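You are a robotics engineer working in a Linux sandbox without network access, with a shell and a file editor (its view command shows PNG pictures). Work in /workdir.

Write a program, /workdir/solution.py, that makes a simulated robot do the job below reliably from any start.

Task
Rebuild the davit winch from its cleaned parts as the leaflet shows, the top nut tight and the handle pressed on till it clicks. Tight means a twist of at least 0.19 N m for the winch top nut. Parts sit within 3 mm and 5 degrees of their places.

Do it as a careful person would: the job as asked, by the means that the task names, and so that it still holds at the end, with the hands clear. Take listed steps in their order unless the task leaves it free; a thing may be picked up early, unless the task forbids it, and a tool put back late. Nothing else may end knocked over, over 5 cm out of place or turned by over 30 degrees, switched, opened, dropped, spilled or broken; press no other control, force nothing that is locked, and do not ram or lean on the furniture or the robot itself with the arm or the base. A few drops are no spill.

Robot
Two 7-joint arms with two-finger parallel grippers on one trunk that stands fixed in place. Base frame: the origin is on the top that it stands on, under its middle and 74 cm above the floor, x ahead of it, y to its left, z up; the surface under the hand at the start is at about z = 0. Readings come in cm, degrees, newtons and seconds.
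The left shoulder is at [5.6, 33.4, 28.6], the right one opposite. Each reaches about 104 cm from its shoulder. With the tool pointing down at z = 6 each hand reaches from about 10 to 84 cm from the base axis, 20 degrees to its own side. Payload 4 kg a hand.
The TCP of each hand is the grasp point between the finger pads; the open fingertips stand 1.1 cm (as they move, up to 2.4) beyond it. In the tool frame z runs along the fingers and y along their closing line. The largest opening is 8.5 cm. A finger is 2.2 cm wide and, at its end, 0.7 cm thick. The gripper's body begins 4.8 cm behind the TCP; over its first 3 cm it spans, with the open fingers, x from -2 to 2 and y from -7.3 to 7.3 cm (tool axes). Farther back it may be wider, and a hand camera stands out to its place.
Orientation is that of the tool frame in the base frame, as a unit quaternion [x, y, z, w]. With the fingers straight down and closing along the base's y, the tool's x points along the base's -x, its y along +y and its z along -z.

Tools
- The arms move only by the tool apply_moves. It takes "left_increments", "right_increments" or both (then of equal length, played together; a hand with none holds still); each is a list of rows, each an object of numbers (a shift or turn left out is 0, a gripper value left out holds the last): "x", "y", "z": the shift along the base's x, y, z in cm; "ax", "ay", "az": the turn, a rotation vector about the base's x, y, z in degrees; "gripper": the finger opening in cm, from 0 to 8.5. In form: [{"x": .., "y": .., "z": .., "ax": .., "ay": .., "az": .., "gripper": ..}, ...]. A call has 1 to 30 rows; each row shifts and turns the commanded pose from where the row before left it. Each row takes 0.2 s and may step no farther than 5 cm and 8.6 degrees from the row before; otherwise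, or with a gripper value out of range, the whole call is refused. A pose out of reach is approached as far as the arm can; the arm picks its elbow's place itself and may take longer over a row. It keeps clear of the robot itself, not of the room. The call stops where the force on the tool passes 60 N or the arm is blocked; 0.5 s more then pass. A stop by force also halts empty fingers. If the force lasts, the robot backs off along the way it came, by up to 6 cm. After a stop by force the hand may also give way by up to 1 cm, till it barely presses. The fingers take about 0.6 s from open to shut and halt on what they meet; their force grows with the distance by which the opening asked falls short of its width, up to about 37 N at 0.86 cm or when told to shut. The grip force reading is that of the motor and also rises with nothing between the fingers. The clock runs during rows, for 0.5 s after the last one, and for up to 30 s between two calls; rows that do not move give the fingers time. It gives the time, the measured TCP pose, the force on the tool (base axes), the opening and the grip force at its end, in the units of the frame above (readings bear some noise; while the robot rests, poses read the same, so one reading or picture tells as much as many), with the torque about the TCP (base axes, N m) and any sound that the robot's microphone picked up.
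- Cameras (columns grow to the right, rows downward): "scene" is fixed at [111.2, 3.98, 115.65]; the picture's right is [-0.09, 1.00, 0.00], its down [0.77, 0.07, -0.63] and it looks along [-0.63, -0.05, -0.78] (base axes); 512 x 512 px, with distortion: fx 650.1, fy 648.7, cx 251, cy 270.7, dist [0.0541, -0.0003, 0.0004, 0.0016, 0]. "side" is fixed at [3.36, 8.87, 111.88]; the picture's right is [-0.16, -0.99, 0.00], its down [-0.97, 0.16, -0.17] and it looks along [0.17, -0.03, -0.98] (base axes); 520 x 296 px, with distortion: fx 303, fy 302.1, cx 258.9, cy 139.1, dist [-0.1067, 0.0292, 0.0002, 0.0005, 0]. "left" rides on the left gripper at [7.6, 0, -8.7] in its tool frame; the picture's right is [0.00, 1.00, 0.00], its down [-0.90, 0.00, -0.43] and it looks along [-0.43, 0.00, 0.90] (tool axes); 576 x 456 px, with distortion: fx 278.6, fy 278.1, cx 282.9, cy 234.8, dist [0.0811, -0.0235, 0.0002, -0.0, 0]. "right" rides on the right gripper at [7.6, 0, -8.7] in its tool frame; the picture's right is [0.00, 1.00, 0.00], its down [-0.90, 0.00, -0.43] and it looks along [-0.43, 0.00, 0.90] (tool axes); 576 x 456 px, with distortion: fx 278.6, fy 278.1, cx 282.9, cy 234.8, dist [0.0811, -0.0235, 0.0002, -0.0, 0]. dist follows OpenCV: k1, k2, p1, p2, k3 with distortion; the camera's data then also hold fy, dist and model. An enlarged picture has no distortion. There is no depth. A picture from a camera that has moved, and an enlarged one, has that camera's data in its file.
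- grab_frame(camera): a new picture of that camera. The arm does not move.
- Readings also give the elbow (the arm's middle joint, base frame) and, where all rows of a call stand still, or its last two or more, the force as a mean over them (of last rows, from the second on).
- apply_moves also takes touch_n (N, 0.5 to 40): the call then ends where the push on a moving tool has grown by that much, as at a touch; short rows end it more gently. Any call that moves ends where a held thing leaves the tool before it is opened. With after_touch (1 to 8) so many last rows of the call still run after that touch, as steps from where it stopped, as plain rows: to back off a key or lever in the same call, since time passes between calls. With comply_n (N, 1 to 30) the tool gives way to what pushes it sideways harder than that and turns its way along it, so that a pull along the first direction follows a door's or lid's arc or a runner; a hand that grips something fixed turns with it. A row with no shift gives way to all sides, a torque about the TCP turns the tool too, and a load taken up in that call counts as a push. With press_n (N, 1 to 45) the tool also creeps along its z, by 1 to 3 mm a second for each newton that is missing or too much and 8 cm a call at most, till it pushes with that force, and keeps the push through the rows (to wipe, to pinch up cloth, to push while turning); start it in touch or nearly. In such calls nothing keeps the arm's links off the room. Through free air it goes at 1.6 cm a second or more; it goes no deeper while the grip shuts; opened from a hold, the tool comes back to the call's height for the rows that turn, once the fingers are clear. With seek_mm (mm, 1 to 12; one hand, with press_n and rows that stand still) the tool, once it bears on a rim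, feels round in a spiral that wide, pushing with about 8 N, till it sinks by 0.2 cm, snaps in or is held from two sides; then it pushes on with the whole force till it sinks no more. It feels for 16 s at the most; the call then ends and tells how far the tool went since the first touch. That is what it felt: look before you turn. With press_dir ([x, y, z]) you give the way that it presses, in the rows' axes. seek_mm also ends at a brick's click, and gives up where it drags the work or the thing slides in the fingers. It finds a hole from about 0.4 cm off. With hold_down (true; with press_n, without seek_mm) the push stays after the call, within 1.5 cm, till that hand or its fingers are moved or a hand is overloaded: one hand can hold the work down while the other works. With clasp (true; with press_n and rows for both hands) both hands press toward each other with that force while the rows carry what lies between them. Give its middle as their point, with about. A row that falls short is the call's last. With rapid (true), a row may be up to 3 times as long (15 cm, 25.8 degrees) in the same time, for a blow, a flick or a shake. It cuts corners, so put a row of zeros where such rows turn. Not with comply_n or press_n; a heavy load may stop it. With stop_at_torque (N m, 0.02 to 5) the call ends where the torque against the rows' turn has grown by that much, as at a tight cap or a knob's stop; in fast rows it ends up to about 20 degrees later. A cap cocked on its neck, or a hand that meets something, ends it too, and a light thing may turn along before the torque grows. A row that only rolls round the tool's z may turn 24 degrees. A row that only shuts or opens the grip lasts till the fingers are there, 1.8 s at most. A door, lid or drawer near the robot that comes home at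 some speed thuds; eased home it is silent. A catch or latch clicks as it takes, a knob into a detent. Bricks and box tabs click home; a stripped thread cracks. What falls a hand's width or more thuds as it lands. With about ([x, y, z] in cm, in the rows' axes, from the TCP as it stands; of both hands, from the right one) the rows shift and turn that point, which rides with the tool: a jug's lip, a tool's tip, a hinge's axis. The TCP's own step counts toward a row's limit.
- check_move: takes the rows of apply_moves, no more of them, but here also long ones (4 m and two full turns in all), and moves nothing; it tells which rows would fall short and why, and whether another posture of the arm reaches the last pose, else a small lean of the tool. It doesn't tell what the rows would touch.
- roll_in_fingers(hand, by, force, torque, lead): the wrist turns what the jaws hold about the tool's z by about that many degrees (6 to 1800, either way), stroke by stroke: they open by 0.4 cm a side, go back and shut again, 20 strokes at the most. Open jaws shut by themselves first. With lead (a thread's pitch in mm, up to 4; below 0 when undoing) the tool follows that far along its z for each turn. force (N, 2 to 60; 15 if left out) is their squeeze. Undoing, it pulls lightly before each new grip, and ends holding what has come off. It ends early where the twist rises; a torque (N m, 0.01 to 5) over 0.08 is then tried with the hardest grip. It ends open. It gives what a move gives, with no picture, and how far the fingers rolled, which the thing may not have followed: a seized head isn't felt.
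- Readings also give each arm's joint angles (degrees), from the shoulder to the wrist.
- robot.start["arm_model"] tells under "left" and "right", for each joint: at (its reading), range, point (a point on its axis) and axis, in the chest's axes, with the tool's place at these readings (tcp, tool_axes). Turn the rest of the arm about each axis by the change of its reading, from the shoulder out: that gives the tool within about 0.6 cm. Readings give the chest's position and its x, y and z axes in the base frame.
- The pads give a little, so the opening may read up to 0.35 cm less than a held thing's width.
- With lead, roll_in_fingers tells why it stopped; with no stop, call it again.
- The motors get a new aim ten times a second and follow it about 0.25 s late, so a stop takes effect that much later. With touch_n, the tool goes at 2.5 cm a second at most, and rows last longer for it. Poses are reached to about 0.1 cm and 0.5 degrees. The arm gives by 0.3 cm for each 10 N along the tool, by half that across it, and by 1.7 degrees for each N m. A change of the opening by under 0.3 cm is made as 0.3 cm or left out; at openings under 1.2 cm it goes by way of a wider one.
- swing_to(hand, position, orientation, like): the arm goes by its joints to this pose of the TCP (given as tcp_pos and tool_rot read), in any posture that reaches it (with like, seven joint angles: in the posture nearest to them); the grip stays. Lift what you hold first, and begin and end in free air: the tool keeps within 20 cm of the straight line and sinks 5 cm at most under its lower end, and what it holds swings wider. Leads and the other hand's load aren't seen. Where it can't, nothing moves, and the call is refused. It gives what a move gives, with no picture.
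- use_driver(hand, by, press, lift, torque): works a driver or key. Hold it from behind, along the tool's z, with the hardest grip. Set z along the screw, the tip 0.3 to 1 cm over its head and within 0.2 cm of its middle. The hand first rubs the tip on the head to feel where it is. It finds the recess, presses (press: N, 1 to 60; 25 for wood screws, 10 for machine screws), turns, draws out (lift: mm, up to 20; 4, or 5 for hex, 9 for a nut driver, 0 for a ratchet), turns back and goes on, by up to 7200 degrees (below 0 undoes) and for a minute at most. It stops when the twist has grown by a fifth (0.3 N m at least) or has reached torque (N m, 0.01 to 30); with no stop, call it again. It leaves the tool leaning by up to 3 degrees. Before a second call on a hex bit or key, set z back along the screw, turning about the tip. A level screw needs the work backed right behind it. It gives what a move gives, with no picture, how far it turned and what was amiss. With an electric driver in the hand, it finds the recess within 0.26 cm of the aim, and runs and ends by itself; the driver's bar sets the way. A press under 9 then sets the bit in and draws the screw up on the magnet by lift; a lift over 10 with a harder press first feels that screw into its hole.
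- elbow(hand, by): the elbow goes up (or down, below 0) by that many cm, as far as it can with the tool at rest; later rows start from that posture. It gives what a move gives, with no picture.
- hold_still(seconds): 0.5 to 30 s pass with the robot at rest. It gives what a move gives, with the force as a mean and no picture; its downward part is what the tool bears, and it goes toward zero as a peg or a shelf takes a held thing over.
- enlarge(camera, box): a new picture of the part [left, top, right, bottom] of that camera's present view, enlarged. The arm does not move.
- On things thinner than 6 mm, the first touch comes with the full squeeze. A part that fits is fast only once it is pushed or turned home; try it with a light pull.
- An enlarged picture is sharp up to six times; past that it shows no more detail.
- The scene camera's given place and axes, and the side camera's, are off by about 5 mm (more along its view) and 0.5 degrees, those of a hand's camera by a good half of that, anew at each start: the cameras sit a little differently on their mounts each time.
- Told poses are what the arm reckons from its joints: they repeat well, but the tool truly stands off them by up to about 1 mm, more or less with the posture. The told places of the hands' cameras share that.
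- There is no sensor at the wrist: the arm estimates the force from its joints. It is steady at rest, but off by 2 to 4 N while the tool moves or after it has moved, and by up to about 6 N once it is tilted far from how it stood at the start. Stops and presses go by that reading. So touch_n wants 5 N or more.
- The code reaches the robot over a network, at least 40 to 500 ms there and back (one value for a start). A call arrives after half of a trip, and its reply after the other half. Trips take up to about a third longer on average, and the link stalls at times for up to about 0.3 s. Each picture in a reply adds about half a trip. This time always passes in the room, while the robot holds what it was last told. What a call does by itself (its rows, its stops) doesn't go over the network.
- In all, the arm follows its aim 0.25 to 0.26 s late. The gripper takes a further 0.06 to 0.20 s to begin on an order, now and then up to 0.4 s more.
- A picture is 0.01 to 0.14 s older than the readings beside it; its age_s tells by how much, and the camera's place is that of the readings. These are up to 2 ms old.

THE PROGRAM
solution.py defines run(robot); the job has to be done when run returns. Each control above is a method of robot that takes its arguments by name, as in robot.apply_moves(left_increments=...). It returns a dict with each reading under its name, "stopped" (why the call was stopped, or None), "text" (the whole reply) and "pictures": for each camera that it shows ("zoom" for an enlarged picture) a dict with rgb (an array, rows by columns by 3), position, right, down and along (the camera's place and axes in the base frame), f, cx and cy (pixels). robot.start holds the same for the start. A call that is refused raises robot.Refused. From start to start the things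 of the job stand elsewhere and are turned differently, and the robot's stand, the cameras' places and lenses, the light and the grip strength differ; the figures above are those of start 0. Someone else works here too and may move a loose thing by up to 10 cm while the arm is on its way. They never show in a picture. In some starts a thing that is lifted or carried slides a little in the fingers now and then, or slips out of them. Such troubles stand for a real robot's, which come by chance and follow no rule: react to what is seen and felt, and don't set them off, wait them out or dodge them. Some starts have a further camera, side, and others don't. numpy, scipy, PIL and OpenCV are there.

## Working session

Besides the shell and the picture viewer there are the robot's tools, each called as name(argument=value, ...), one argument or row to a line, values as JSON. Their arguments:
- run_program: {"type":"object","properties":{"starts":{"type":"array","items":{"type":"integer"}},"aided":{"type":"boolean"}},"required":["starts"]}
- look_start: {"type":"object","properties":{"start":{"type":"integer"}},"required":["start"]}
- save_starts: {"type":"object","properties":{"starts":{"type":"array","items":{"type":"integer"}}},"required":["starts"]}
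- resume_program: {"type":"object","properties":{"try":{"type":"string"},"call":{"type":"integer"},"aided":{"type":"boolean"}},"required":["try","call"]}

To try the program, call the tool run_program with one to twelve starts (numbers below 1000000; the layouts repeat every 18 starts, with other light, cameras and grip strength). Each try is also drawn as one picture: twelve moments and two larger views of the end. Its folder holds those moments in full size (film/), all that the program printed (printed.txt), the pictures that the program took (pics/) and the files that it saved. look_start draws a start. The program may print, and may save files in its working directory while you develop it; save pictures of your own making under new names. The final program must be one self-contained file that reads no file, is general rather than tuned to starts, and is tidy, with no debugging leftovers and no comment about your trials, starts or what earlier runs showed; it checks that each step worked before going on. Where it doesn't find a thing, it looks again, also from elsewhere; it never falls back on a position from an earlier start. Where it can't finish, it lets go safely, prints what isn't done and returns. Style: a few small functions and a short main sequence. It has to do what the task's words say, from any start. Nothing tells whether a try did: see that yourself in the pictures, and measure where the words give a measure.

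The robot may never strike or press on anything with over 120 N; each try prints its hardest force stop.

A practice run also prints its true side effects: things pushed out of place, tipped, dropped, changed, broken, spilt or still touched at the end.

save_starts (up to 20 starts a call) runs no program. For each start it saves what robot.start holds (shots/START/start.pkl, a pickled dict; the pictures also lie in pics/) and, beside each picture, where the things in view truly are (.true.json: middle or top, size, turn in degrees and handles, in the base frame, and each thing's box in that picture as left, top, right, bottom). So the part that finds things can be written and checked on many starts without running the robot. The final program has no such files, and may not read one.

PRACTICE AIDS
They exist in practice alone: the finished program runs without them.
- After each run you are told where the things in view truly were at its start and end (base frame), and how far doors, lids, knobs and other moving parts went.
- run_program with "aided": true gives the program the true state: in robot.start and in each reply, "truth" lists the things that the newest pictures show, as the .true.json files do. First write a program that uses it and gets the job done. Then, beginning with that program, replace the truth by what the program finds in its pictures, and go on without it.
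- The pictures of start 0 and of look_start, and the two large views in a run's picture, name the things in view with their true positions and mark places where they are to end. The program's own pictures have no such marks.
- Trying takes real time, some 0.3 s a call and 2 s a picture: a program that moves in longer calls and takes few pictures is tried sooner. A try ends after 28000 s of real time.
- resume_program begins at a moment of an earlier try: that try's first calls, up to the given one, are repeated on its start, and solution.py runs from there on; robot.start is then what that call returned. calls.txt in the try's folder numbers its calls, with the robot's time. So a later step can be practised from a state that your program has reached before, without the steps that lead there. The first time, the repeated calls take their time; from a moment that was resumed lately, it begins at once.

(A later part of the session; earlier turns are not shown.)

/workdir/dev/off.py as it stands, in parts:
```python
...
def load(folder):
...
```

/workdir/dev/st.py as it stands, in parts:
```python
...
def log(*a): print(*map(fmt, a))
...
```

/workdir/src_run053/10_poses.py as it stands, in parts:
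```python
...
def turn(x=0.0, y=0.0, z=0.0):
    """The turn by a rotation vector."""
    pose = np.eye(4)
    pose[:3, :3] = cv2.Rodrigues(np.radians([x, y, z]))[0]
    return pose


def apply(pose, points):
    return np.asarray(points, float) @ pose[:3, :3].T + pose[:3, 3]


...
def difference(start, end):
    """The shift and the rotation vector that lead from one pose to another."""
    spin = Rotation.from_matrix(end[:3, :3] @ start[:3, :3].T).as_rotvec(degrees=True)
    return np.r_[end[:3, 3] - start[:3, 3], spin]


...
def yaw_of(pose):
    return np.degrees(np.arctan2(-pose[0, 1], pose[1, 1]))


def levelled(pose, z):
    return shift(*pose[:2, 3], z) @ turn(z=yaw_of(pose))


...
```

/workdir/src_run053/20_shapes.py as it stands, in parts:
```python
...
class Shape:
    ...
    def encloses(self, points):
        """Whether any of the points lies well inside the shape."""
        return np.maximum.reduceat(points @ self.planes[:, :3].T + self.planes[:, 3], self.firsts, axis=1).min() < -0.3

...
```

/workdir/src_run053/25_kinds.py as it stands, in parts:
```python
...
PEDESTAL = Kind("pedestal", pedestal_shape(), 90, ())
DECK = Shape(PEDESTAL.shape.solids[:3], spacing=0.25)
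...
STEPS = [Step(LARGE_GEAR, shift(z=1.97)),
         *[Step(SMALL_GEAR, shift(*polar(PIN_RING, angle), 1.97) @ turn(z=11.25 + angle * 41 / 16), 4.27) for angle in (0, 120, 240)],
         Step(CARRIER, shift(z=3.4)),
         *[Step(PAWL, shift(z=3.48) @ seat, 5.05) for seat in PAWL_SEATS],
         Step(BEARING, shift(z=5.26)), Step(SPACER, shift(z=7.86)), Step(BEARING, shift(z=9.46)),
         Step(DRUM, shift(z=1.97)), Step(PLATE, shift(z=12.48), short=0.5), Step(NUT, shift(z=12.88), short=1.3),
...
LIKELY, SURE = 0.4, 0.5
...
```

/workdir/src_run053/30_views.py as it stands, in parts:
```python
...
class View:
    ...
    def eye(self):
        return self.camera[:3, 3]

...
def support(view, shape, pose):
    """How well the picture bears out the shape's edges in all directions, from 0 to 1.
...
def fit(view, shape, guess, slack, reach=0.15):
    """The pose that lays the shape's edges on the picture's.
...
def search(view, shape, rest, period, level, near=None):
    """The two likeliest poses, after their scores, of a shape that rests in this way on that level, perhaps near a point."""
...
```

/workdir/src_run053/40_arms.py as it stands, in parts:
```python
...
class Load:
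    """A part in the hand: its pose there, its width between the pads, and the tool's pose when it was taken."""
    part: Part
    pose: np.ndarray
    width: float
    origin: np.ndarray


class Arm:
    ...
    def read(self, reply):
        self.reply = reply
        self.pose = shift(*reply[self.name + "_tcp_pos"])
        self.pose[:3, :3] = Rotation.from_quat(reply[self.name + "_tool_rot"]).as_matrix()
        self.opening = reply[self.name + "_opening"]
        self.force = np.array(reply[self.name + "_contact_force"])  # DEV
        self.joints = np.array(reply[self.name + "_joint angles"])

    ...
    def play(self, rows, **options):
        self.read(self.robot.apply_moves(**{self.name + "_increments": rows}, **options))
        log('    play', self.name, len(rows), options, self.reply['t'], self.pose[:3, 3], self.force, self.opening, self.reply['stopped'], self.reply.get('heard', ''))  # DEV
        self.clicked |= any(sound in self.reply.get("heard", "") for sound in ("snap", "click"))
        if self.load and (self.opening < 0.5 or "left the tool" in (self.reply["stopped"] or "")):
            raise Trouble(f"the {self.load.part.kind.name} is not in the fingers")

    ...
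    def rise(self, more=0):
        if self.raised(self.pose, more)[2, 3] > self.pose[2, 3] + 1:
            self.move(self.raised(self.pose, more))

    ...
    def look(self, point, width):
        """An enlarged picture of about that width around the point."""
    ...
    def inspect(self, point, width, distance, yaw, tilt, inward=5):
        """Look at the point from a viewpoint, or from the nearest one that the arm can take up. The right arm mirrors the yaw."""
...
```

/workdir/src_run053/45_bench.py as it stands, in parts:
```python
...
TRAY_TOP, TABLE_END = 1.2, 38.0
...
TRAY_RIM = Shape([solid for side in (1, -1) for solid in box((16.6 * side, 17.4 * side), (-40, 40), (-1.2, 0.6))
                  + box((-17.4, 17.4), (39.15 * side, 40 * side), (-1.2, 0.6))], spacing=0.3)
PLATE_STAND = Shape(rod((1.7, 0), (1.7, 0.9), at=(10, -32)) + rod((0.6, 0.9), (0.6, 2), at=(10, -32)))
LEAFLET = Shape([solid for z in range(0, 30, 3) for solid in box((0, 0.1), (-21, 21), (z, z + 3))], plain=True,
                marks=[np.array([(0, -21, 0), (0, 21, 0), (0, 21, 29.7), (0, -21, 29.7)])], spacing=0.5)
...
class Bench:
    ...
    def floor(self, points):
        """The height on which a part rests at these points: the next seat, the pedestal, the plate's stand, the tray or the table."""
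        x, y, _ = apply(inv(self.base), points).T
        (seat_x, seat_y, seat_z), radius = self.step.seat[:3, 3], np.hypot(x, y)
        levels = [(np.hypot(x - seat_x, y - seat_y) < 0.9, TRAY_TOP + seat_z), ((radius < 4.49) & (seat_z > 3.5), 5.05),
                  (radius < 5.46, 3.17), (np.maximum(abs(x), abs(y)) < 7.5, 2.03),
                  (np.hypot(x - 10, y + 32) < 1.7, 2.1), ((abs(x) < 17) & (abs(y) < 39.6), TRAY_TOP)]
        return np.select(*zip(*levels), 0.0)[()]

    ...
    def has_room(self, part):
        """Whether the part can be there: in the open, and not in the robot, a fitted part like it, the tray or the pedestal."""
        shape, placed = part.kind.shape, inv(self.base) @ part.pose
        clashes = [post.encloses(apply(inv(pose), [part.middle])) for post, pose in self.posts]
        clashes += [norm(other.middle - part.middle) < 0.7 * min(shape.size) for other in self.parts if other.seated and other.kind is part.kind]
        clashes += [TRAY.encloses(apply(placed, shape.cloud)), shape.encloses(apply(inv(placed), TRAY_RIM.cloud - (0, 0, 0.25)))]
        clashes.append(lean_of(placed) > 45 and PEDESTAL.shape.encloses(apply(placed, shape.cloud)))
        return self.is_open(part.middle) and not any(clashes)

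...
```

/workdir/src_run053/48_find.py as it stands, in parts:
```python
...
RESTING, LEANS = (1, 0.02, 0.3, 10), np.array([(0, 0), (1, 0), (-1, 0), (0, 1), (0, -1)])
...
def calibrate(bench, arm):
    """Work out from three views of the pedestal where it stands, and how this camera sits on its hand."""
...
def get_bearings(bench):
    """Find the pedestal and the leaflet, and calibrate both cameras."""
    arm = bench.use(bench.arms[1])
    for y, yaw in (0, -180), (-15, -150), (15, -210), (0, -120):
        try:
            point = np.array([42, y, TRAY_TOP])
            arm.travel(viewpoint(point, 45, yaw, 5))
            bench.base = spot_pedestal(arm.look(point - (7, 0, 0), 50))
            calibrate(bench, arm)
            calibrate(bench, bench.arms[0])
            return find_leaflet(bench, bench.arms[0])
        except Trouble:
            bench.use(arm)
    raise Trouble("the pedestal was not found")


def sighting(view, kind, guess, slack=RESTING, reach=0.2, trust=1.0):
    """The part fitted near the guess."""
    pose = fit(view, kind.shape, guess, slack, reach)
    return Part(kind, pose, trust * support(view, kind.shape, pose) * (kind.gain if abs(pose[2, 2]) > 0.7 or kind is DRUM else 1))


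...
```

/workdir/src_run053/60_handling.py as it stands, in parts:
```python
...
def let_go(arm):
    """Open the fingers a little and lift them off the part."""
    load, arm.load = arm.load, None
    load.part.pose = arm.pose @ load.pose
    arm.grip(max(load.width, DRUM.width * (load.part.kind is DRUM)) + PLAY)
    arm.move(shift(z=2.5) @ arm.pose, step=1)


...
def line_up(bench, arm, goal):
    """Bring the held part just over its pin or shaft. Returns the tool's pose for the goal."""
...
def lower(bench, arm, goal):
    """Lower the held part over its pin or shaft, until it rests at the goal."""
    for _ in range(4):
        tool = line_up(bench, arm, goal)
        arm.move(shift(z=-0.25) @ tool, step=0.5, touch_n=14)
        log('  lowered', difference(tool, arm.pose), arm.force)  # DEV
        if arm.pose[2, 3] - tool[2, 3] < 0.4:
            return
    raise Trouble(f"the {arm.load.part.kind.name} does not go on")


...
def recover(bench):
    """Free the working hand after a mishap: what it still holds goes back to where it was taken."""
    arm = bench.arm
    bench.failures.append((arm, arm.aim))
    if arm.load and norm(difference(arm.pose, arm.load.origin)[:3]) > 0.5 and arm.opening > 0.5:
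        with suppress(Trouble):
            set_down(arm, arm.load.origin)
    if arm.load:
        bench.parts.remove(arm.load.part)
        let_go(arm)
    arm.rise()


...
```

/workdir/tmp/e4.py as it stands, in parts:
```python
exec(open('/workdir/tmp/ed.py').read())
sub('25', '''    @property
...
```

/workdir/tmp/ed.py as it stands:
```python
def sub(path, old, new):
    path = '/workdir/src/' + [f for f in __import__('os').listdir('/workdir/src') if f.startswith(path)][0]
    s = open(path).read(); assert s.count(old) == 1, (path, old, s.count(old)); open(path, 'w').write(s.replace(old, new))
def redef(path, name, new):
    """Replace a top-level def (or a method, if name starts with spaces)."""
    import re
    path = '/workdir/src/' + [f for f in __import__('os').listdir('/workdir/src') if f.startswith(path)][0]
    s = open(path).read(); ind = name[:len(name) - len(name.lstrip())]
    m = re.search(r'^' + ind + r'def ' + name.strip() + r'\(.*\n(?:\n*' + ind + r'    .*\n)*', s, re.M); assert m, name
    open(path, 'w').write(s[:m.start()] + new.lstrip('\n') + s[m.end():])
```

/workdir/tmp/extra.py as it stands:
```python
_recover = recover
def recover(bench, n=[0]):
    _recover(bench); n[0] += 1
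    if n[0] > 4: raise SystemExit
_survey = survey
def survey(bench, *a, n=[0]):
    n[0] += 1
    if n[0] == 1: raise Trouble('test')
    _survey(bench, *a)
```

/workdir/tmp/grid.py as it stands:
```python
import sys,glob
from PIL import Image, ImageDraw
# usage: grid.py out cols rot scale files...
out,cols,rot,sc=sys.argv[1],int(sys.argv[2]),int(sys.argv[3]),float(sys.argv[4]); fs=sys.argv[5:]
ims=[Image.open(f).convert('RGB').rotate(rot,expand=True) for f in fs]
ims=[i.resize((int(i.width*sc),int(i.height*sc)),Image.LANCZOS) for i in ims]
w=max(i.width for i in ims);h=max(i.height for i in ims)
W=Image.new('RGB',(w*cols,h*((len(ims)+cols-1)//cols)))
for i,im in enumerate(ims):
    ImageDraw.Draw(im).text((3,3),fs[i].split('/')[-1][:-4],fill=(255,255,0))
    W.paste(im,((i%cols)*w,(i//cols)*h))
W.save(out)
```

View /workdir/tmp/a.png

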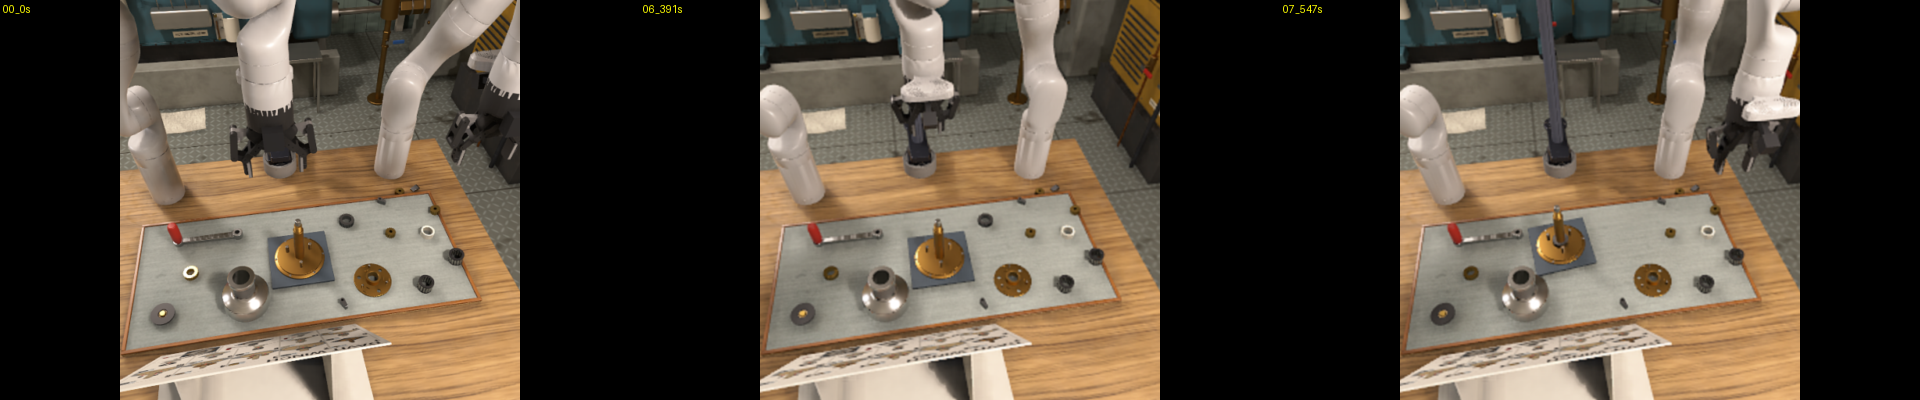

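```bash
cd /workdir && P=runs/053_start202/pics; python3 tmp/grid.py tmp/a.png 3 0 0.9 $P/142_zoom.png $P/147_zoom.png $P/155_zoom.png $P/172_zoom.png $P/183_zoom.png $P/188_zoom.png; for n in 142 147 155 172 183 188; do cat $P/${n}_zoom.json | tr -d '\n ' | cut -c1-330; echo; done; cat runs/053_start202/printed.txt | head -5
```

```text
{"position":[24.69,1.27,41.11],"right":[0.0009,-1.0,0.0019],"down":[-1.0,-0.0009,0.0076],"along":[-0.0076,-0.0019,-1.0],"f":1080.7,"cx":289.4,"cy":625.6,"age_s":0.035}

{"position":[31.03,1.22,39.74],"right":[-0.0039,-1.0,0.0006],"down":[-0.8138,0.0035,0.5812],"along":[-0.5812,0.0017,-0.8138],"f":537.2,"cx":287.7,"cy":420.9,"age_s":0.033}

{"position":[30.5,16.63,20.36],"right":[-0.2956,0.9553,0.004],"down":[0.7859,0.2455,-0.5677],"along":[-0.5433,-0.1646,-0.8232],"f":1047.2,"cx":288.5,"cy":-115.3,"age_s":0.044}

{"position":[33.36,-3.39,31.49],"right":[0.9014,-0.433,-0.0013],"down":[-0.3589,-0.7455,-0.5616],"along":[0.2422,0.5067,-0.8274],"f":499.8,"cx":287.8,"cy":137.7,"age_s":0.021}

{"position":[24.75,1.33,41.11],"right":[-0.0008,-1.0,0.0018],"down":[-1.0,0.0008,0.0092],"along":[-0.0092,-0.0018,-1.0],"f":1078.5,"cx":286.9,"cy":625.2,"age_s":0.044}

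{"position":[30.97,1.36,39.79],"right":[0.0035,-1.0,0.0015],"down":[-0.8148,-0.002,0.5798],"along":[-0.5797,-0.0032,-0.8149],"f":537.8,"cx":287.6,"cy":420.5,"age_s":0.023}

Trying again: the large gear is not in the fingers.
Trying again: the large gear is not in the fingers.
Trying again: no large gear is within reach.
Trying again: the large gear is not where it should be.
Trying again: no large gear is within reach.
```

View /workdir/tmp/a.png

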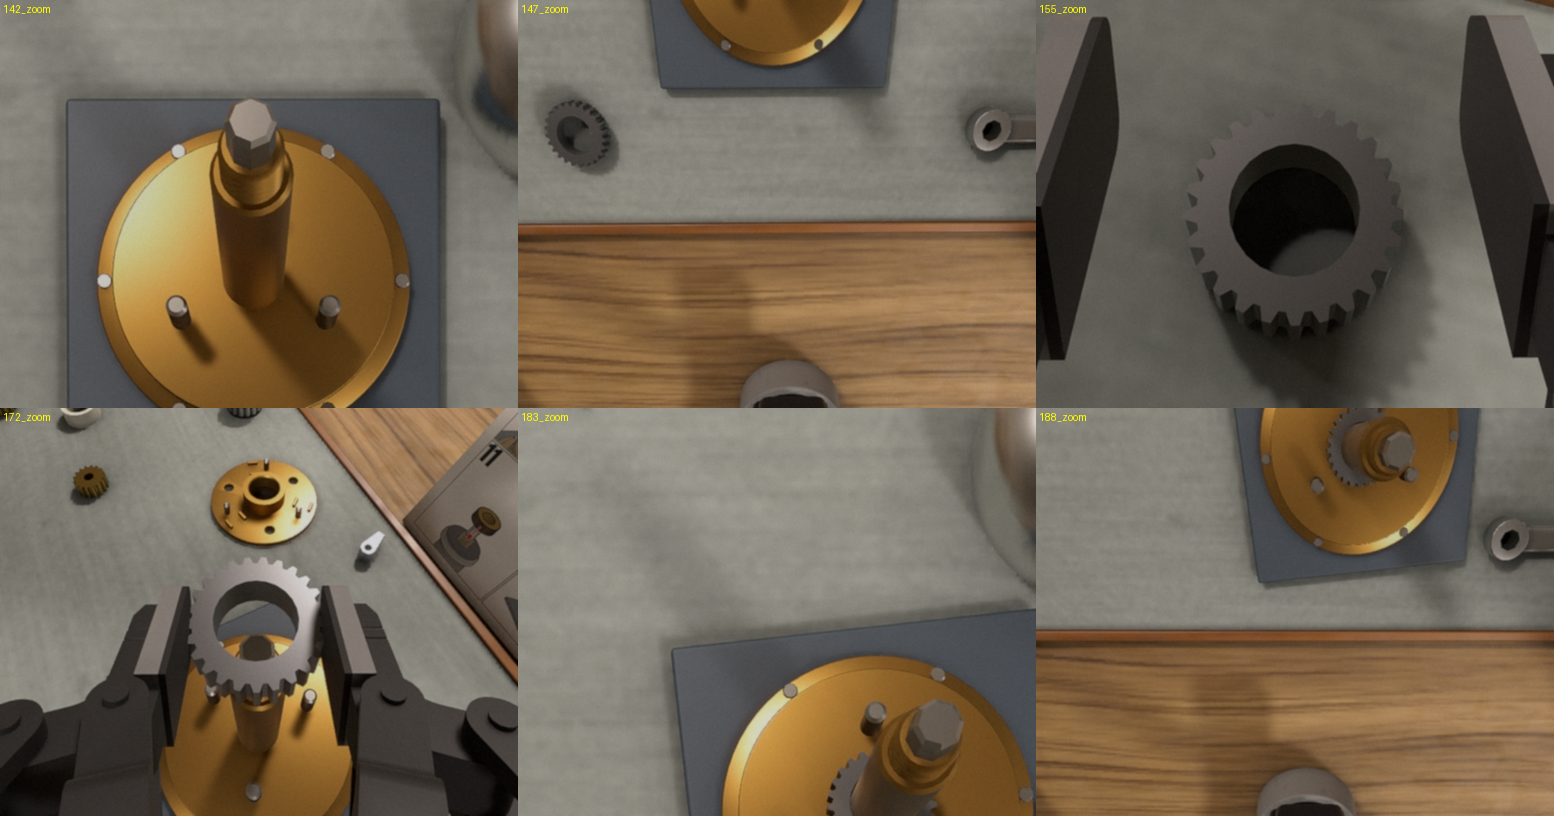

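```bash
cd /workdir; cat dev/resume.py; cat tmp/ed.py; cat dev/mkstate.py; cat tmp/b2.py; cat dev/rec.py; cat dev/truth.py; grep -n "bench.base\|self.base" src/*.py | cut -c1-170
```

```text
# python3 dev/resume.py RUN N [steps] [extra.py]: build a solution.py that goes on from the state dumped at call N
exec(open('/workdir/dev/st.py').read())
import os, base64
run_, n = sys.argv[1], int(sys.argv[2]); count = int(sys.argv[3]) if len(sys.argv) > 3 else 99
s = [s for s in pickles(f'/workdir/runs/{run_}/state.pkl') if s['n'] == n][-1]
if s['what'] == 'identify' and s['known'] is not None:
    s['parts'][s['known']] = (*s['parts'][s['known']][:3], True); s['step'] += 1
refused = sum('refused' in o for _, _, o in list(pickles(f'/workdir/runs/{run_}/rec.pkl'))[:n + 1])
start = next(pickles(f'/workdir/runs/{run_}/rec.pkl'))[2]
keep = {k: v for k, v in start.items() if k != 'pictures'}; keep['pictures'] = {k: dict(v, rgb=None) for k, v in start['pictures'].items()}
blob = base64.b64encode(pickle.dumps((s, keep))).decode()
open('/workdir/tmp/tail.py', 'w').write(f'''
def prepare(bench): pass
def run(robot):
    import base64
    s, start = _pk.loads(base64.b64decode("{blob}"))
    for v in start['pictures'].values(): v['rgb'] = np.zeros((456, 576, 3), np.uint8)
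    class R:
        def __getattr__(_, name): return start if name == 'start' else getattr(robot, name)
    bench = Bench(Rec(R())); bench.base, bench.leaflet = s['base'], s['leaflet'][0]
    bench.parts = [Part(ALL[n], p, q, d) for n, p, q, d in s['parts']]
    for a, m in zip(bench.arms, s['mounts']): a.rest(); a.mount = m
    bench.arm = min(bench.arms, key=lambda a: abs(a.pose[1, 3])); bench.arm.rise(); bench.step = STEPS[s['step']]
    prepare(bench)
    for step in STEPS[s['step']:][:{count}]: do_step(bench, step)
    print('done')
''' + (open(sys.argv[4]).read() if len(sys.argv) > 4 else ''))
os.system('/workdir/dev/build.sh dev/rec.py dev/truth.py tmp/tail.py'); print('call', n - refused)
def sub(path, old, new):
    path = '/workdir/src/' + [f for f in __import__('os').listdir('/workdir/src') if f.startswith(path)][0]
    s = open(path).read(); assert s.count(old) == 1, (path, old, s.count(old)); open(path, 'w').write(s.replace(old, new))
def redef(path, name, new):
    """Replace a top-level def (or a method, if name starts with spaces)."""
    import re
    path = '/workdir/src/' + [f for f in __import__('os').listdir('/workdir/src') if f.startswith(path)][0]
    s = open(path).read(); ind = name[:len(name) - len(name.lstrip())]
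    m = re.search(r'^' + ind + r'def ' + name.strip() + r'\(.*\n(?:\n*' + ind + r'    .*\n)*', s, re.M); assert m, name
    open(path, 'w').write(s[:m.start()] + new.lstrip('\n') + s[m.end():])
# rebuild a dumped state for a run of the final build, from its pictures: make(run, start, step, parts, n)
exec(open('/workdir/dev/st.py').read())
import json
def pic(run_, n):
    d = json.load(open(f'/workdir/runs/{run_}/pics/{n:03d}_zoom.json')); d['rgb'] = cv2.imread(f'/workdir/runs/{run_}/pics/{n:03d}_zoom.png')[..., ::-1].copy(); return d
def make(run_, step, parts, n):
    start = pickle.load(open(f'/workdir/shots/{run_.split("start")[1]}/start.pkl', 'rb'))
    nums = iter(sorted(int(f.split('/')[-1].split('_')[0]) for f in glob.glob(f'/workdir/runs/{run_}/pics/*_zoom.json')))
    bench = Bench(types.SimpleNamespace(start=start, n=0, last={}))
    for a in bench.arms:
        a.travel = a.rest = a.park = lambda *x: None; a.pose = shift(z=200)
        a.look = lambda point, width, a=a: View(a, pic(run_, next(nums)), point)
    get_bearings(bench)
    bench.step = STEPS[step]
    bench.parts = [Part(s.kind, bench.base @ s.seat, 1, True) for s in STEPS[:step]]
    for name, centre, yaw in parts:
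        p = part_of(dict(name=name, centre=centre, yaw=yaw)); p.support = .7; bench.parts.append(p)
    state = dict(what='made', n=n, base=bench.base, parts=[(p.kind.name, p.pose, p.support, p.seated) for p in bench.parts], leaflet=[bench.leaflet],
                 mounts=[a.mount for a in bench.arms], arm='left', step=step)
    pickle.dump(state, open(f'/workdir/runs/{run_}/state.pkl', 'wb'))
    o = dict(start, pictures={k: dict(v, rgb=cv2.imencode('.png', v['rgb'])[1]) for k, v in start['pictures'].items()})
    pickle.dump(('start', {}, o), open(f'/workdir/runs/{run_}/rec.pkl', 'wb'))
    return bench
exec(open('/workdir/dev/mkstate.py').read())
bench=make('038_start142',7,[('roller bearing',(42.4,31.9,2.5),0),('bearing spacer',(36.7,35.9,2),0),('roller bearing',(55.1,33.2,1.3),0),('winch drum',(43.1,-17.6,6.4),0),('winch top plate',(45.6,-30.6,2.3),0),('winch top nut',(37.1,-30.6,1.8),-90),('winch handle',(25.6,-21.1,4.9),-90)],334)

# ---- development recorder
import pickle as _pk, time as _tm
class Rec:
    def __init__(s, robot):
        s._r, s.start, s.Refused, s.log = robot, robot.start, robot.Refused, []
        s.n = -1; s._f = open('rec.pkl', 'wb'); s._k = 0; s._put('start', {}, robot.start)
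    def _put(s, name, kw, out):
        o = dict(out); s.last = out; s.n += 1
        if 'pictures' in o:
            o['pictures'] = {k: dict(v, rgb=cv2.imencode('.png', v['rgb'])[1]) for k, v in o['pictures'].items()}
        _pk.dump((name, kw, o), s._f); s._f.flush()
        if s._f.tell() > 2e7: s._k += 1; s._f = open(f'rec.pkl{s._k}', 'wb')
    def __getattr__(s, name):
        def call(**kw):
            try: out = getattr(s._r, name)(**kw)
            except s.Refused as e:
                s._put(name, kw, {'refused': str(e)}); raise
            s._put(name, kw, out); return out
        return call

# ---- development: logging against the true state
np.set_printoptions(precision=2, suppress=True, linewidth=200)
KINDS = {'large winch gear': LARGE_GEAR, 'small winch gear': SMALL_GEAR, 'gear carrier': CARRIER, 'winch pawl': PAWL, 'roller bearing': BEARING,
         'bearing spacer': SPACER, 'winch drum': DRUM, 'winch top plate': PLATE, 'winch top nut': NUT, 'winch handle': HANDLE, 'winch pedestal': PEDESTAL}
def part_of(t):
    k = KINDS[t['name']]
    yaw = 0 if not k.period else t['yaw'] + (90 if k in (CARRIER, PEDESTAL) else 0)
    return Part(k, shift(*t['centre']) @ turn(z=yaw) @ shift(*-k.shape.middle))
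def fmt(x):
    if isinstance(x, (float, np.floating)): return f'{x:.2f}'
    if isinstance(x, tuple): return '(' + ' '.join(map(fmt, x)) + ')'
    return str(x)
def log(*a):
    with open('log.txt', 'a') as f: print(*map(fmt, a), file=f)
def truth_near(bench, point, kind=None):
    ts = [t for t in bench.robot.last.get('truth', []) if t['name'] in KINDS and (kind is None or KINDS[t['name']] is kind)]
    return min(ts, key=lambda t: norm(np.subtract(t['centre'], point))) if ts else None
def versus(bench, part, kind=None):
    t = truth_near(bench, part.middle, kind)
    return t and f"true {KINDS[t['name']].name} off {part.middle - t['centre']} tilt {t['tilt']} yaw {t['yaw']}"
def log_found(bench, view, point, flat, leaning, part):
    if part is None: return log('  found nothing', point)
    log('  found' if part.support > LIKELY else '  reject', bench.robot.n, part.kind.name, part.support, part.middle, 'lean', round(lean_of(part.pose)), 'yaw', round(yaw_of(part.pose)), versus(bench, part),
        '|', *[f'{p.kind.name[:7]}{"L" if lean_of(p.pose) > 45 else ""}:{p.support:.2f}' for p in flat], 'ev', max(e for e, p in leaning))
def log_held(bench, view, part, seen, what='  held'):
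    log(what, bench.robot.n, part.kind.name, seen.support, difference(part.pose, seen.pose), versus(bench, seen, part.kind))
def log_plan(bench, way):
    place = way.goal @ way.grasp
    log('PLAN', 'direct' if way.direct else 'aside', way.part.kind.name, way.arm.name, way.cost, way.part.middle, 'tilt', round(180 - lean_of(way.hold.tool)), 'w', way.hold.width, 'yaw', round(yaw_of(way.hold.tool)), round(yaw_of(place)), place[:3, 3], 'call', bench.robot.n, 't', way.arm.reply['t'])
def log_survey(bench):
    log('SURVEY', len(bench.parts), 'lacks', [k.name for k in SMALL_KINDS + BIG_KINDS if bench.lacks(k)], 'call', bench.robot.n)
ALL = {k.name: k for k in KINDS.values()}
def dump(bench, what, **more):
    """Saves the bench's state, for working on it offline."""
    state = dict(what=what, n=bench.robot.n, base=bench.base, parts=[(p.kind.name, p.pose, p.support, p.seated) for p in bench.parts],
                 leaflet=[bench.leaflet], mounts=[a.mount for a in bench.arms],
                 arm=bench.arm and bench.arm.name, step=STEPS.index(bench.step), poses=[a.pose for a in bench.arms], **more)
    with open('state.pkl', 'ab') as f: _pk.dump(state, f)
src/45_bench.py:19:        self.arm, self.base, self.leaflet, self.step = None, None, None, STEPS[0]
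src/45_bench.py:25:        x, y, _ = apply(inv(self.base), points).T
src/45_bench.py:34:        return [(PEDESTAL.shape, self.base), (TRAY_RIM, self.base), (LEAFLET, self.leaflet), *self.posts,
src/45_bench.py:38:        return np.vstack([apply(pose, shape.cloud) for shape, pose in self.things(*without) + [(PLATE_STAND, self.base)]])
src/45_bench.py:42:        (x, y, _), leaflet = np.moveaxis(apply(inv(self.base), points), -1, 0), apply(inv(self.leaflet), points)
src/45_bench.py:47:        shape, placed = part.kind.shape, inv(self.base) @ part.pose
src/48_find.py:23:    views = [bench.use(arm).inspect(apply(bench.base, (0, 0, 5)), 22, 29, yaw, tilt, 22) for yaw, tilt in ((90, 30), (180, 0), (270, 0))]
src/48_find.py:30:        bench.base = shift(*values[6:8], TRAY_TOP) @ turn(z=values[8])
src/48_find.py:31:        return np.r_[np.ravel([view.project(apply(bench.base, marks)) for view in views]) - np.ravel(pixels), values[:6]]
src/48_find.py:35:    log('calib', arm.name, difference(np.eye(4), arm.mount), difference(np.eye(4), bench.base))  # DEV
src/48_find.py:40:    view = arm.inspect(apply(bench.base, (22, 0, 8)), 100, 47, 180, 28, 15)
src/48_find.py:41:    poses = [fit(view, LEAFLET, bench.base @ shift(x, y, -TRAY_TOP) @ turn(y=29.5), (1, 0.05, 1, 2), 0.7)
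src/48_find.py:54:            bench.base = spot_pedestal(arm.look(point - (7, 0, 0), 50))
src/48_find.py:180:    step, seat, slack = bench.step, bench.base @ bench.step.seat, (0.2, 0.5, 8, 10)
src/48_find.py:185:    view.screens.append((PEDESTAL.shape, bench.base))
src/48_find.py:203:    cells = [(apply(bench.base, (x, y, 0)), yaw, tilt, wide) for x, tilt in ((9, 5), (-15, -10)) for y in (31, 0, -31)]
src/48_find.py:204:    cells += [(apply(bench.base, (0, 0, 2)), yaw, 5 + 15 * (bench.effort > 0), 22)] * bool(bench.failures)
src/48_find.py:206:        cells += [(arm.shoulder * (0.5, 1, 0), 90, 35, wide), (apply(bench.base, (25, 33 * arm.side, 0)), 180, 25, wide)]
src/48_find.py:208:        across = point[1] - bench.base[1, 3]
src/50_plan.py:101:        self.goal = bench.base @ shift(z=step.short) @ step.seat
src/50_plan.py:115:        if tight < 0.1 or close < 0.4 or apply(inv(self.bench.base), corners)[:, 0].max() > TABLE_END:
src/50_plan.py:152:        spots = [self.bench.base @ shift(x, y) for x in range(-10, 13, 2) for y in range(-32, 33, 2)]
src/50_plan.py:196:    parts, seat = bench.loose(kind), apply(bench.base @ bench.step.seat, (0, 0, 0))
src/60_handling.py:94:    base = fit(view, PEDESTAL.shape, bench.base, (0.1, 0.02, 0.02, 0.3))
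src/60_handling.py:95:    log('  base', difference(bench.base, base), support(view, PEDESTAL.shape, base))  # DEV
src/60_handling.py:96:    return base @ inv(bench.base)
src/60_handling.py:252:        survey(bench, SMALL_KINDS + BIG_KINDS, apply(bench.base, (0, 40, 0)))
```

```bash
cd /workdir && cat > tmp/e60.py <<'EOF'
exec(open('/workdir/tmp/ed.py').read())
sub('40', '''    """A part in the hand: its pose there, its width between the pads, and the tool's pose when it was taken."""
    part: Part
    pose: np.ndarray
    width: float
    origin: np.ndarray
''', '''    """A part in the hand: its pose there, its width, the tool's pose when it was taken, and the opening below which it is lost."""
    part: Part
    pose: np.ndarray
    width: float
    origin: np.ndarray
    least: float = 0.5
''')
sub('40', 'if self.load and (self.opening < 0.5 or', 'if self.load and (self.opening < self.load.least or')
sub('45', 'self.arm, self.base, self.leaflet, self.step = None, None, None, STEPS[0]', 'self.arm, self.base, self.tray, self.leaflet, self.step = None, None, None, None, STEPS[0]')
sub('45', '''        x, y, _ = apply(inv(self.base), points).T
''', '''        (x, y, _), (tray_x, tray_y, _) = (apply(inv(pose), points).T for pose in (self.base, self.tray))
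''')
sub('45', '(np.hypot(x - 10, y + 32) < 1.7, 2.1), ((abs(x) < 17) & (abs(y) < 39.6), TRAY_TOP)]', '(np.hypot(tray_x - 10, tray_y + 32) < 1.7, 2.1), ((abs(tray_x) < 17) & (abs(tray_y) < 39.6), TRAY_TOP)]')
sub('45', '(TRAY_RIM, self.base)', '(TRAY_RIM, self.tray)')
sub('45', '(PLATE_STAND, self.base)', '(PLATE_STAND, self.tray)')
sub('45', 'np.moveaxis(apply(inv(self.base), points), -1, 0)', 'np.moveaxis(apply(inv(self.tray), points), -1, 0)')
sub('45', 'shape, placed = part.kind.shape, inv(self.base) @ part.pose', 'shape, placed = part.kind.shape, inv(self.tray) @ part.pose')
sub('45', 'PEDESTAL.shape.encloses(apply(placed, shape.cloud)))', 'PEDESTAL.shape.encloses(apply(inv(self.base) @ part.pose, shape.cloud)))')
sub('48', 'arm.inspect(apply(bench.base, (22, 0, 8))', 'arm.inspect(apply(bench.tray, (22, 0, 8))')
sub('48', 'fit(view, LEAFLET, bench.base @', 'fit(view, LEAFLET, bench.tray @')
sub('48', '''            calibrate(bench, bench.arms[0])
''', '''            calibrate(bench, bench.arms[0])
            bench.tray = bench.base
''')
sub('48', '"""Find the pedestal and the leaflet, and calibrate both cameras."""', '"""Find the pedestal, which stands in the middle of the tray, and the leaflet, and calibrate both cameras."""')
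sub('48', 'cells = [(apply(bench.base, (x, y, 0))', 'cells = [(apply(bench.tray, (x, y, 0))')
sub('48', '(apply(bench.base, (25, 33 * arm.side, 0))', '(apply(bench.tray, (25, 33 * arm.side, 0))')
sub('48', 'across = point[1] - bench.base[1, 3]', 'across = point[1] - bench.tray[1, 3]')
sub('50', 'apply(inv(self.bench.base), corners)', 'apply(inv(self.bench.tray), corners)')
sub('50', 'spots = [self.bench.base @', 'spots = [self.bench.tray @')
sub('48', '''def sighting(view, kind, guess''', '''def follow_pedestal(bench, arm):
    """Look whether the pedestal has been moved, and if so note where it now stands with the fitted parts."""
    view = arm.inspect(bench.base[:3, 3], 46, 40, 180, 0)
    guesses = [guess @ turn(z=90 * round(yaw_of(inv(guess) @ bench.base) / 90)) for _, guess in search(view, DECK, np.eye(4), 90, TRAY_TOP)]
    pose = max((fit(view, DECK, guess, RESTING, 0.3) for guess in guesses + [bench.base]), key=lambda pose: support(view, DECK, pose))
    view, fitted = arm.look(pose[:3, 3], 26), [(part, inv(bench.base) @ part.pose) for part in bench.parts if part.seated]
    view.screens += [(part.kind.shape, pose @ seat) for part, seat in fitted]
    pose = levelled(fit(view, PEDESTAL.shape, pose, RESTING), TRAY_TOP)
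    log('  pedestal', difference(bench.base, pose), support(view, PEDESTAL.shape, pose))  # DEV
    if norm(difference(bench.base, pose) * (7, 7, 0, 0, 0, 1)) > 1 and support(view, PEDESTAL.shape, pose) > SURE:
        bench.base = pose
        for part, seat in fitted:
            part.pose = pose @ seat


def sighting(view, kind, guess''')
sub('60', '''    """Lower the held part over its pin or shaft, until it rests at the goal."""
    for _ in range(4):
        tool = line_up(bench, arm, goal)
''', '''    """Lower the held part over its pin or shaft, until it rests at the goal. Fingers that lose it here may shut on the shaft."""
    for _ in range(4):
        tool = line_up(bench, arm, goal)
        arm.load.least = 0.8 * arm.opening
''')
sub('60', '> 0.5 and arm.opening > 0.5:', '> 0.5 and arm.opening > arm.load.least:')
EOF
python3 tmp/e60.py && grep -n "def recover" -A18 src/60_handling.py; cat dev/st.py; grep -h "  base" runs/052*/log.txt | head -40
```

```text
205:def recover(bench):
206-    """Free the working hand after a mishap: what it still holds goes back to where it was taken."""
207-    arm = bench.arm
208-    bench.failures.append((arm, arm.aim))
209-    if arm.load and norm(difference(arm.pose, arm.load.origin)[:3]) > 0.5 and arm.opening > arm.load.least:
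210-        with suppress(Trouble):
211-            set_down(arm, arm.load.origin)
212-    if arm.load:
213-        bench.parts.remove(arm.load.part)
214-        let_go(arm)
215-    arm.rise()
216-
217-
218-def do_step(bench, step):
219-    """Bring a part to its seat, by way of a free place if need be. Big parts are kept track of, as they may be in the way."""
220-    bench.step, bench.failures = step, []
221-    for arm in bench.arms:
222-        arm.carry = CARRY_OVER_HANDLE if step.kind is HANDLE else CARRY
223-    for _ in range(24):
# offline: rebuild bench and view for each dumped state
exec(open('/workdir/dev/off.py').read()); exec(open('/workdir/dev/truth.py').read())
def log(*a): print(*map(fmt, a))
def dump(*a, **k): pass
def pickles(path):
    import os
    for k in range(99):
        name = path + (str(k) if k else '')
        if k and not os.path.exists(name): return
        with open(name, 'rb') as f:
            while True:
                try: yield pickle.load(f)
                except EOFError: break
def states(folder, what=None, only=None):
    """Yields (state, bench, view): view is the last enlarged picture (identify) or the next one (held, seated)."""
    calls = list(pickles(f'/workdir/runs/{folder}/rec.pkl'))
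    start = calls[0][2]
    for p in start['pictures'].values(): p['rgb'] = cv2.imdecode(p['rgb'], 1)
    for s in pickles(f'/workdir/runs/{folder}/state.pkl'):
        if what and s['what'] != what or only and s['n'] not in only: continue
        robot = types.SimpleNamespace(start=start, n=s['n']); bench = Bench(robot); bench.base = s['base']
        bench.parts = [Part(ALL[n], p, q, d) for n, p, q, d in s['parts']]
        bench.leaflet = s['leaflet'][0]
        n = s['n']; bench.step = STEPS[s.get('step', min(14, sum(p.seated for p in bench.parts)))]
        if s['what'] == 'held' and 'step' not in s: n = next(i for i in range(n + 1, len(calls)) if calls[i][0] == 'enlarge')
        else: n = next(i for i in range(n, 0, -1) if calls[i][0] == 'enlarge')
        last = next(c[2] for c in calls[n::-1] if 'left_tcp_pos' in c[2])
        for a, m in zip(bench.arms, s['mounts']): a.read(last); a.mount = m
        bench.arm = bench.arms[s['arm'] == 'right']; robot.last = o = calls[n][2]; robot.n = n
        pic = dict(o['pictures']['zoom']); pic['rgb'] = cv2.imdecode(pic['rgb'], 1)
        view = View(bench.arms[calls[n][1]['camera'] == 'right'], pic, s['point'] if 'point' in s else bench.parts[s['index']].middle if 'index' in s else (30, 0, 1)); view.rgb = pic['rgb']
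        yield s, bench, view
  base [-0.04  0.02  0.01  0.01  0.01  0.13] 0.49
  base [-0.01  0.03  0.06  0.01  0.    0.27] 0.62
  base [-0.02 -0.01  0.02 -0.01  0.01  0.27] 0.69
  base [ 0.02 -0.02 -0.02  0.02  0.01 -0.03] 0.72
  base [-0.01  0.02  0.    0.   -0.    0.32] 0.36
  base [ 0.03 -0.03 -0.03 -0.01  0.01  0.01] 0.49
  base [-0.01 -0.03 -0.02  0.01 -0.01 -0.02] 0.60
  base [-0.05  0.01  0.04  0.01  0.01  0.15] 0.49
  base [-0.05  0.03  0.03  0.03  0.    0.35] 0.63
  base [-0.03  0.05  0.04  0.04  0.    0.3 ] 0.65
  base [-0.01  0.03  0.02  0.01 -0.01  0.3 ] 0.66
  base [-0.01  0.14  0.01  0.   -0.    0.25] 0.71
  base [0.   0.06 0.02 0.01 0.   0.25] 0.60
  base [-0.05  0.04  0.02  0.01 -0.    0.29] 0.34
  base [ 0.05 -0.    0.01  0.01 -0.    0.  ] 0.78
  base [-0.09  0.    0.    0.01 -0.    0.09] 0.32
  base [ 0.03 -0.05  0.06 -0.01  0.01  0.02] 0.74
  base [ 0.12  0.09  0.1   0.   -0.01 -0.26] 0.67
  base [-0.07 -0.08  0.07  0.01 -0.   -0.02] 0.74
  base [ 0.03 -0.07  0.01  0.   -0.    0.1 ] 0.33
  base [ 0.02 -0.05  0.08 -0.   -0.01 -0.02] 0.51
  base [-0.06  0.02  0.01  0.01 -0.    0.02] 0.58
  base [ 0.2  -0.02  0.09 -0.   -0.   -0.12] 0.41
  base [ 0.13 -0.02  0.04  0.01 -0.01  0.5 ] 0.64
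  base [ 0.15 -0.02  0.06  0.01 -0.01  0.09] 0.62
  base [-0.01 -0.03  0.01  0.01  0.   -0.09] 0.60
  base [ 0.08 -0.    0.01  0.   -0.    0.13] 0.64
  base [ 0.14 -0.    0.02  0.    0.   -0.01] 0.58
  base [ 0.08  0.02  0.02 -0.    0.   -0.13] 0.36
  base [ 0.04  0.02  0.05  0.   -0.01 -0.05] 0.66
```

```bash
cd /workdir && cat > tmp/e61.py <<'EOF'
exec(open('/workdir/tmp/ed.py').read())
redef('48', 'follow_pedestal', '''
def follow_pedestal(bench, arm):
    """Look whether the pedestal has been moved, and if so note where it now stands with the fitted parts."""
    view = arm.inspect(bench.base[:3, 3], 46, 40, 180, 0, 12)
    guesses = [guess @ turn(z=90 * round(yaw_of(inv(guess) @ bench.base) / 90)) for _, guess in search(view, DECK, np.eye(4), 90, TRAY_TOP)]
    pose = max((fit(view, DECK, guess, RESTING, 0.3) for guess in guesses + [bench.base]), key=lambda pose: support(view, DECK, pose))
    view, seats = arm.look(pose[:3, 3], 26), {part: inv(bench.base) @ part.pose for part in bench.parts if part.seated}
    view.screens += [(part.kind.shape, pose @ seats[part] if part.seated else part.pose) for part in bench.parts]
    pose = levelled(fit(view, PEDESTAL.shape, pose, RESTING), TRAY_TOP)
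    log('  pedestal', difference(bench.base, pose), support(view, PEDESTAL.shape, pose), support(view, DECK, pose))  # DEV
    if norm(difference(bench.base, pose) * (5, 5, 0, 0, 0, 1)) > 1 and support(view, PEDESTAL.shape, pose) > LIKELY:
        bench.base = pose
        for part, seat in seats.items():
            part.pose = pose @ seat
''')
sub('60', '''        let_go(arm)
    arm.rise()


def do_step''', '''        let_go(arm)
    arm.rise()
    with suppress(Trouble):
        follow_pedestal(bench, arm)


def do_step''')
sub('60', '"""Free the working hand after a mishap: what it still holds goes back to where it was taken."""', '"""After a mishap, put back what the working hand still holds, and check on the pedestal."""')
EOF
python3 tmp/e61.py; sed -i 's/bench.base = s\[.base.\]$/bench.base = bench.tray = s["base"]/' dev/st.py; sed -i "s/bench.base, bench.leaflet = s\['base'\], s\['leaflet'\]\[0\]/bench.base, bench.tray, bench.leaflet = s['base'], s['base'], s['leaflet'][0]/" dev/resume.py; grep -n "tray" dev/st.py dev/resume.py | cut -c1-200; grep -n "dump(" src/*.py | cut -c1-150; cat dev/off.py | head -20; ls runs/*/state.pkl | tr '\n' ' '; nproc
```

```text
dev/st.py:21:        robot = types.SimpleNamespace(start=start, n=s['n']); bench = Bench(robot); bench.base = bench.tray = s["base"]
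dev/resume.py:20:    bench = Bench(Rec(R())); bench.base, bench.tray, bench.leaflet = s['base'], s['base'], s['leaflet'][0]
src/48_find.py:136:    dump(bench, 'identify', point=point, kinds=[k.name for k in kinds], known=bench.parts.index(known) if known else None)  # DEV
src/48_find.py:200:    dump(bench, 'shaft', point=point)  # DEV
src/48_find.py:228:            dump(bench, 'scan', point=point, decks=width == wide and not bench.effort, effort=bench.effort)  # DEV
src/60_handling.py:87:    dump(bench, 'held', index=bench.parts.index(part), pose=load.pose)  # DEV
src/60_handling.py:243:            dump(bench, 'trouble')  # DEV
# offline harness: load the sources and a recording
import glob, pickle, sys, time, types
exec(''.join(open(f).read() for f in sorted(glob.glob('/workdir/src/*.py'))))
def stream(path):
    out = []
    with open(path, 'rb') as f:
        while True:
            try: name, kw, o = pickle.load(f)
            except EOFError: return out
            for p in o.get('pictures', {}).values(): p['rgb'] = cv2.imdecode(p['rgb'], 1)
            out.append((name, kw, o))
def load(folder):
    log = stream(glob.glob(f'/workdir/runs/{folder}*/rec.pkl')[0])
    robot = types.SimpleNamespace(start=log[0][2])
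    arms = {n: Arm(robot, n) for n in ('left', 'right')}
    views = []
    for i, (name, kw, o) in enumerate(log):
        if 'left_tcp_pos' in o:
            for a in arms.values(): a.read(o)
        if name == 'enlarge' and 'pictures' in o and kw['camera'] in arms:
runs/011_start17/state.pkl runs/011_start3/state.pkl runs/011_start9/state.pkl runs/014_start22/state.pkl runs/014_start27/state.pkl runs/014_start28/state.pkl runs/014_start29/state.pkl runs/014_start32/state.pkl runs/016_start36/state.pkl runs/016_start37/state.pkl runs/016_start38/state.pkl runs/016_start39/state.pkl runs/016_start40/state.pkl runs/016_start41/state.pkl runs/016_start43/state.pkl runs/019_start45/state.pkl runs/019_start46/state.pkl runs/019_start47/state.pkl runs/019_start48/state.pkl runs/019_start49/state.pkl runs/019_start50/state.pkl runs/021_start46/state.pkl runs/022_start51/state.pkl runs/022_start52/state.pkl runs/022_start53/state.pkl runs/022_start55/state.pkl runs/022_start58/state.pkl runs/022_start60/state.pkl runs/023_start54/state.pkl runs/023_start56/state.pkl runs/023_start57/state.pkl runs/023_start59/state.pkl runs/023_start62/state.pkl runs/023_start66/state.pkl runs/025_start8/state.pkl runs/026_start8/state.pkl runs/027_start26/state.pkl runs/028_start61/state.pkl runs/028_start63/state.pkl runs/028_start64/state.pkl runs/028_start65/state.pkl runs/028_start67/state.pkl runs/028_start80/state.pkl runs/030_start64/state.pkl runs/030_start67/state.pkl runs/031_start63/state.pkl runs/031_start68/state.pkl runs/031_start69/state.pkl runs/031_start70/state.pkl runs/031_start71/state.pkl runs/031_start72/state.pkl runs/032_start73/state.pkl runs/032_start74/state.pkl runs/032_start75/state.pkl runs/032_start76/state.pkl runs/032_start77/state.pkl runs/032_start78/state.pkl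 runs/032_start79/state.pkl runs/032_start82/state.pkl runs/032_start83/state.pkl runs/032_start84/state.pkl runs/032_start85/state.pkl runs/032_start98/state.pkl runs/033_start100/state.pkl runs/033_start104/state.pkl runs/033_start105/state.pkl runs/033_start106/state.pkl runs/033_start107/state.pkl runs/033_start108/state.pkl runs/033_start109/state.pkl runs/033_start110/state.pkl runs/033_start111/state.pkl runs/033_start116/state.pkl runs/033_start117/state.pkl runs/033_start134/state.pkl runs/034_start134/state.pkl runs/036_start104/state.pkl runs/037_start104/state.pkl runs/038_start142/state.pkl runs/040_start142/state.pkl runs/041_start142/state.pkl runs/042_start142/state.pkl runs/043_start104/state.pkl runs/044_start104/state.pkl runs/045_start108/state.pkl runs/045_start109/state.pkl runs/045_start110/state.pkl runs/045_start111/state.pkl runs/045_start112/state.pkl runs/045_start113/state.pkl runs/045_start114/state.pkl runs/045_start115/state.pkl runs/045_start119/state.pkl runs/045_start120/state.pkl runs/045_start121/state.pkl runs/045_start123/state.pkl runs/046_start111/state.pkl runs/047_start112/state.pkl runs/048_start148/state.pkl runs/048_start152/state.pkl runs/050_start170/state.pkl runs/050_start172/state.pkl runs/052_start185/state.pkl runs/052_start186/state.pkl 2
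```

save_starts(
  starts=[202],
)

```text
shots/202: start.pkl, pics/000_scene.true.json, pics/000_right.true.json, pics/000_left.true.json, pics/000_side.true.json
```

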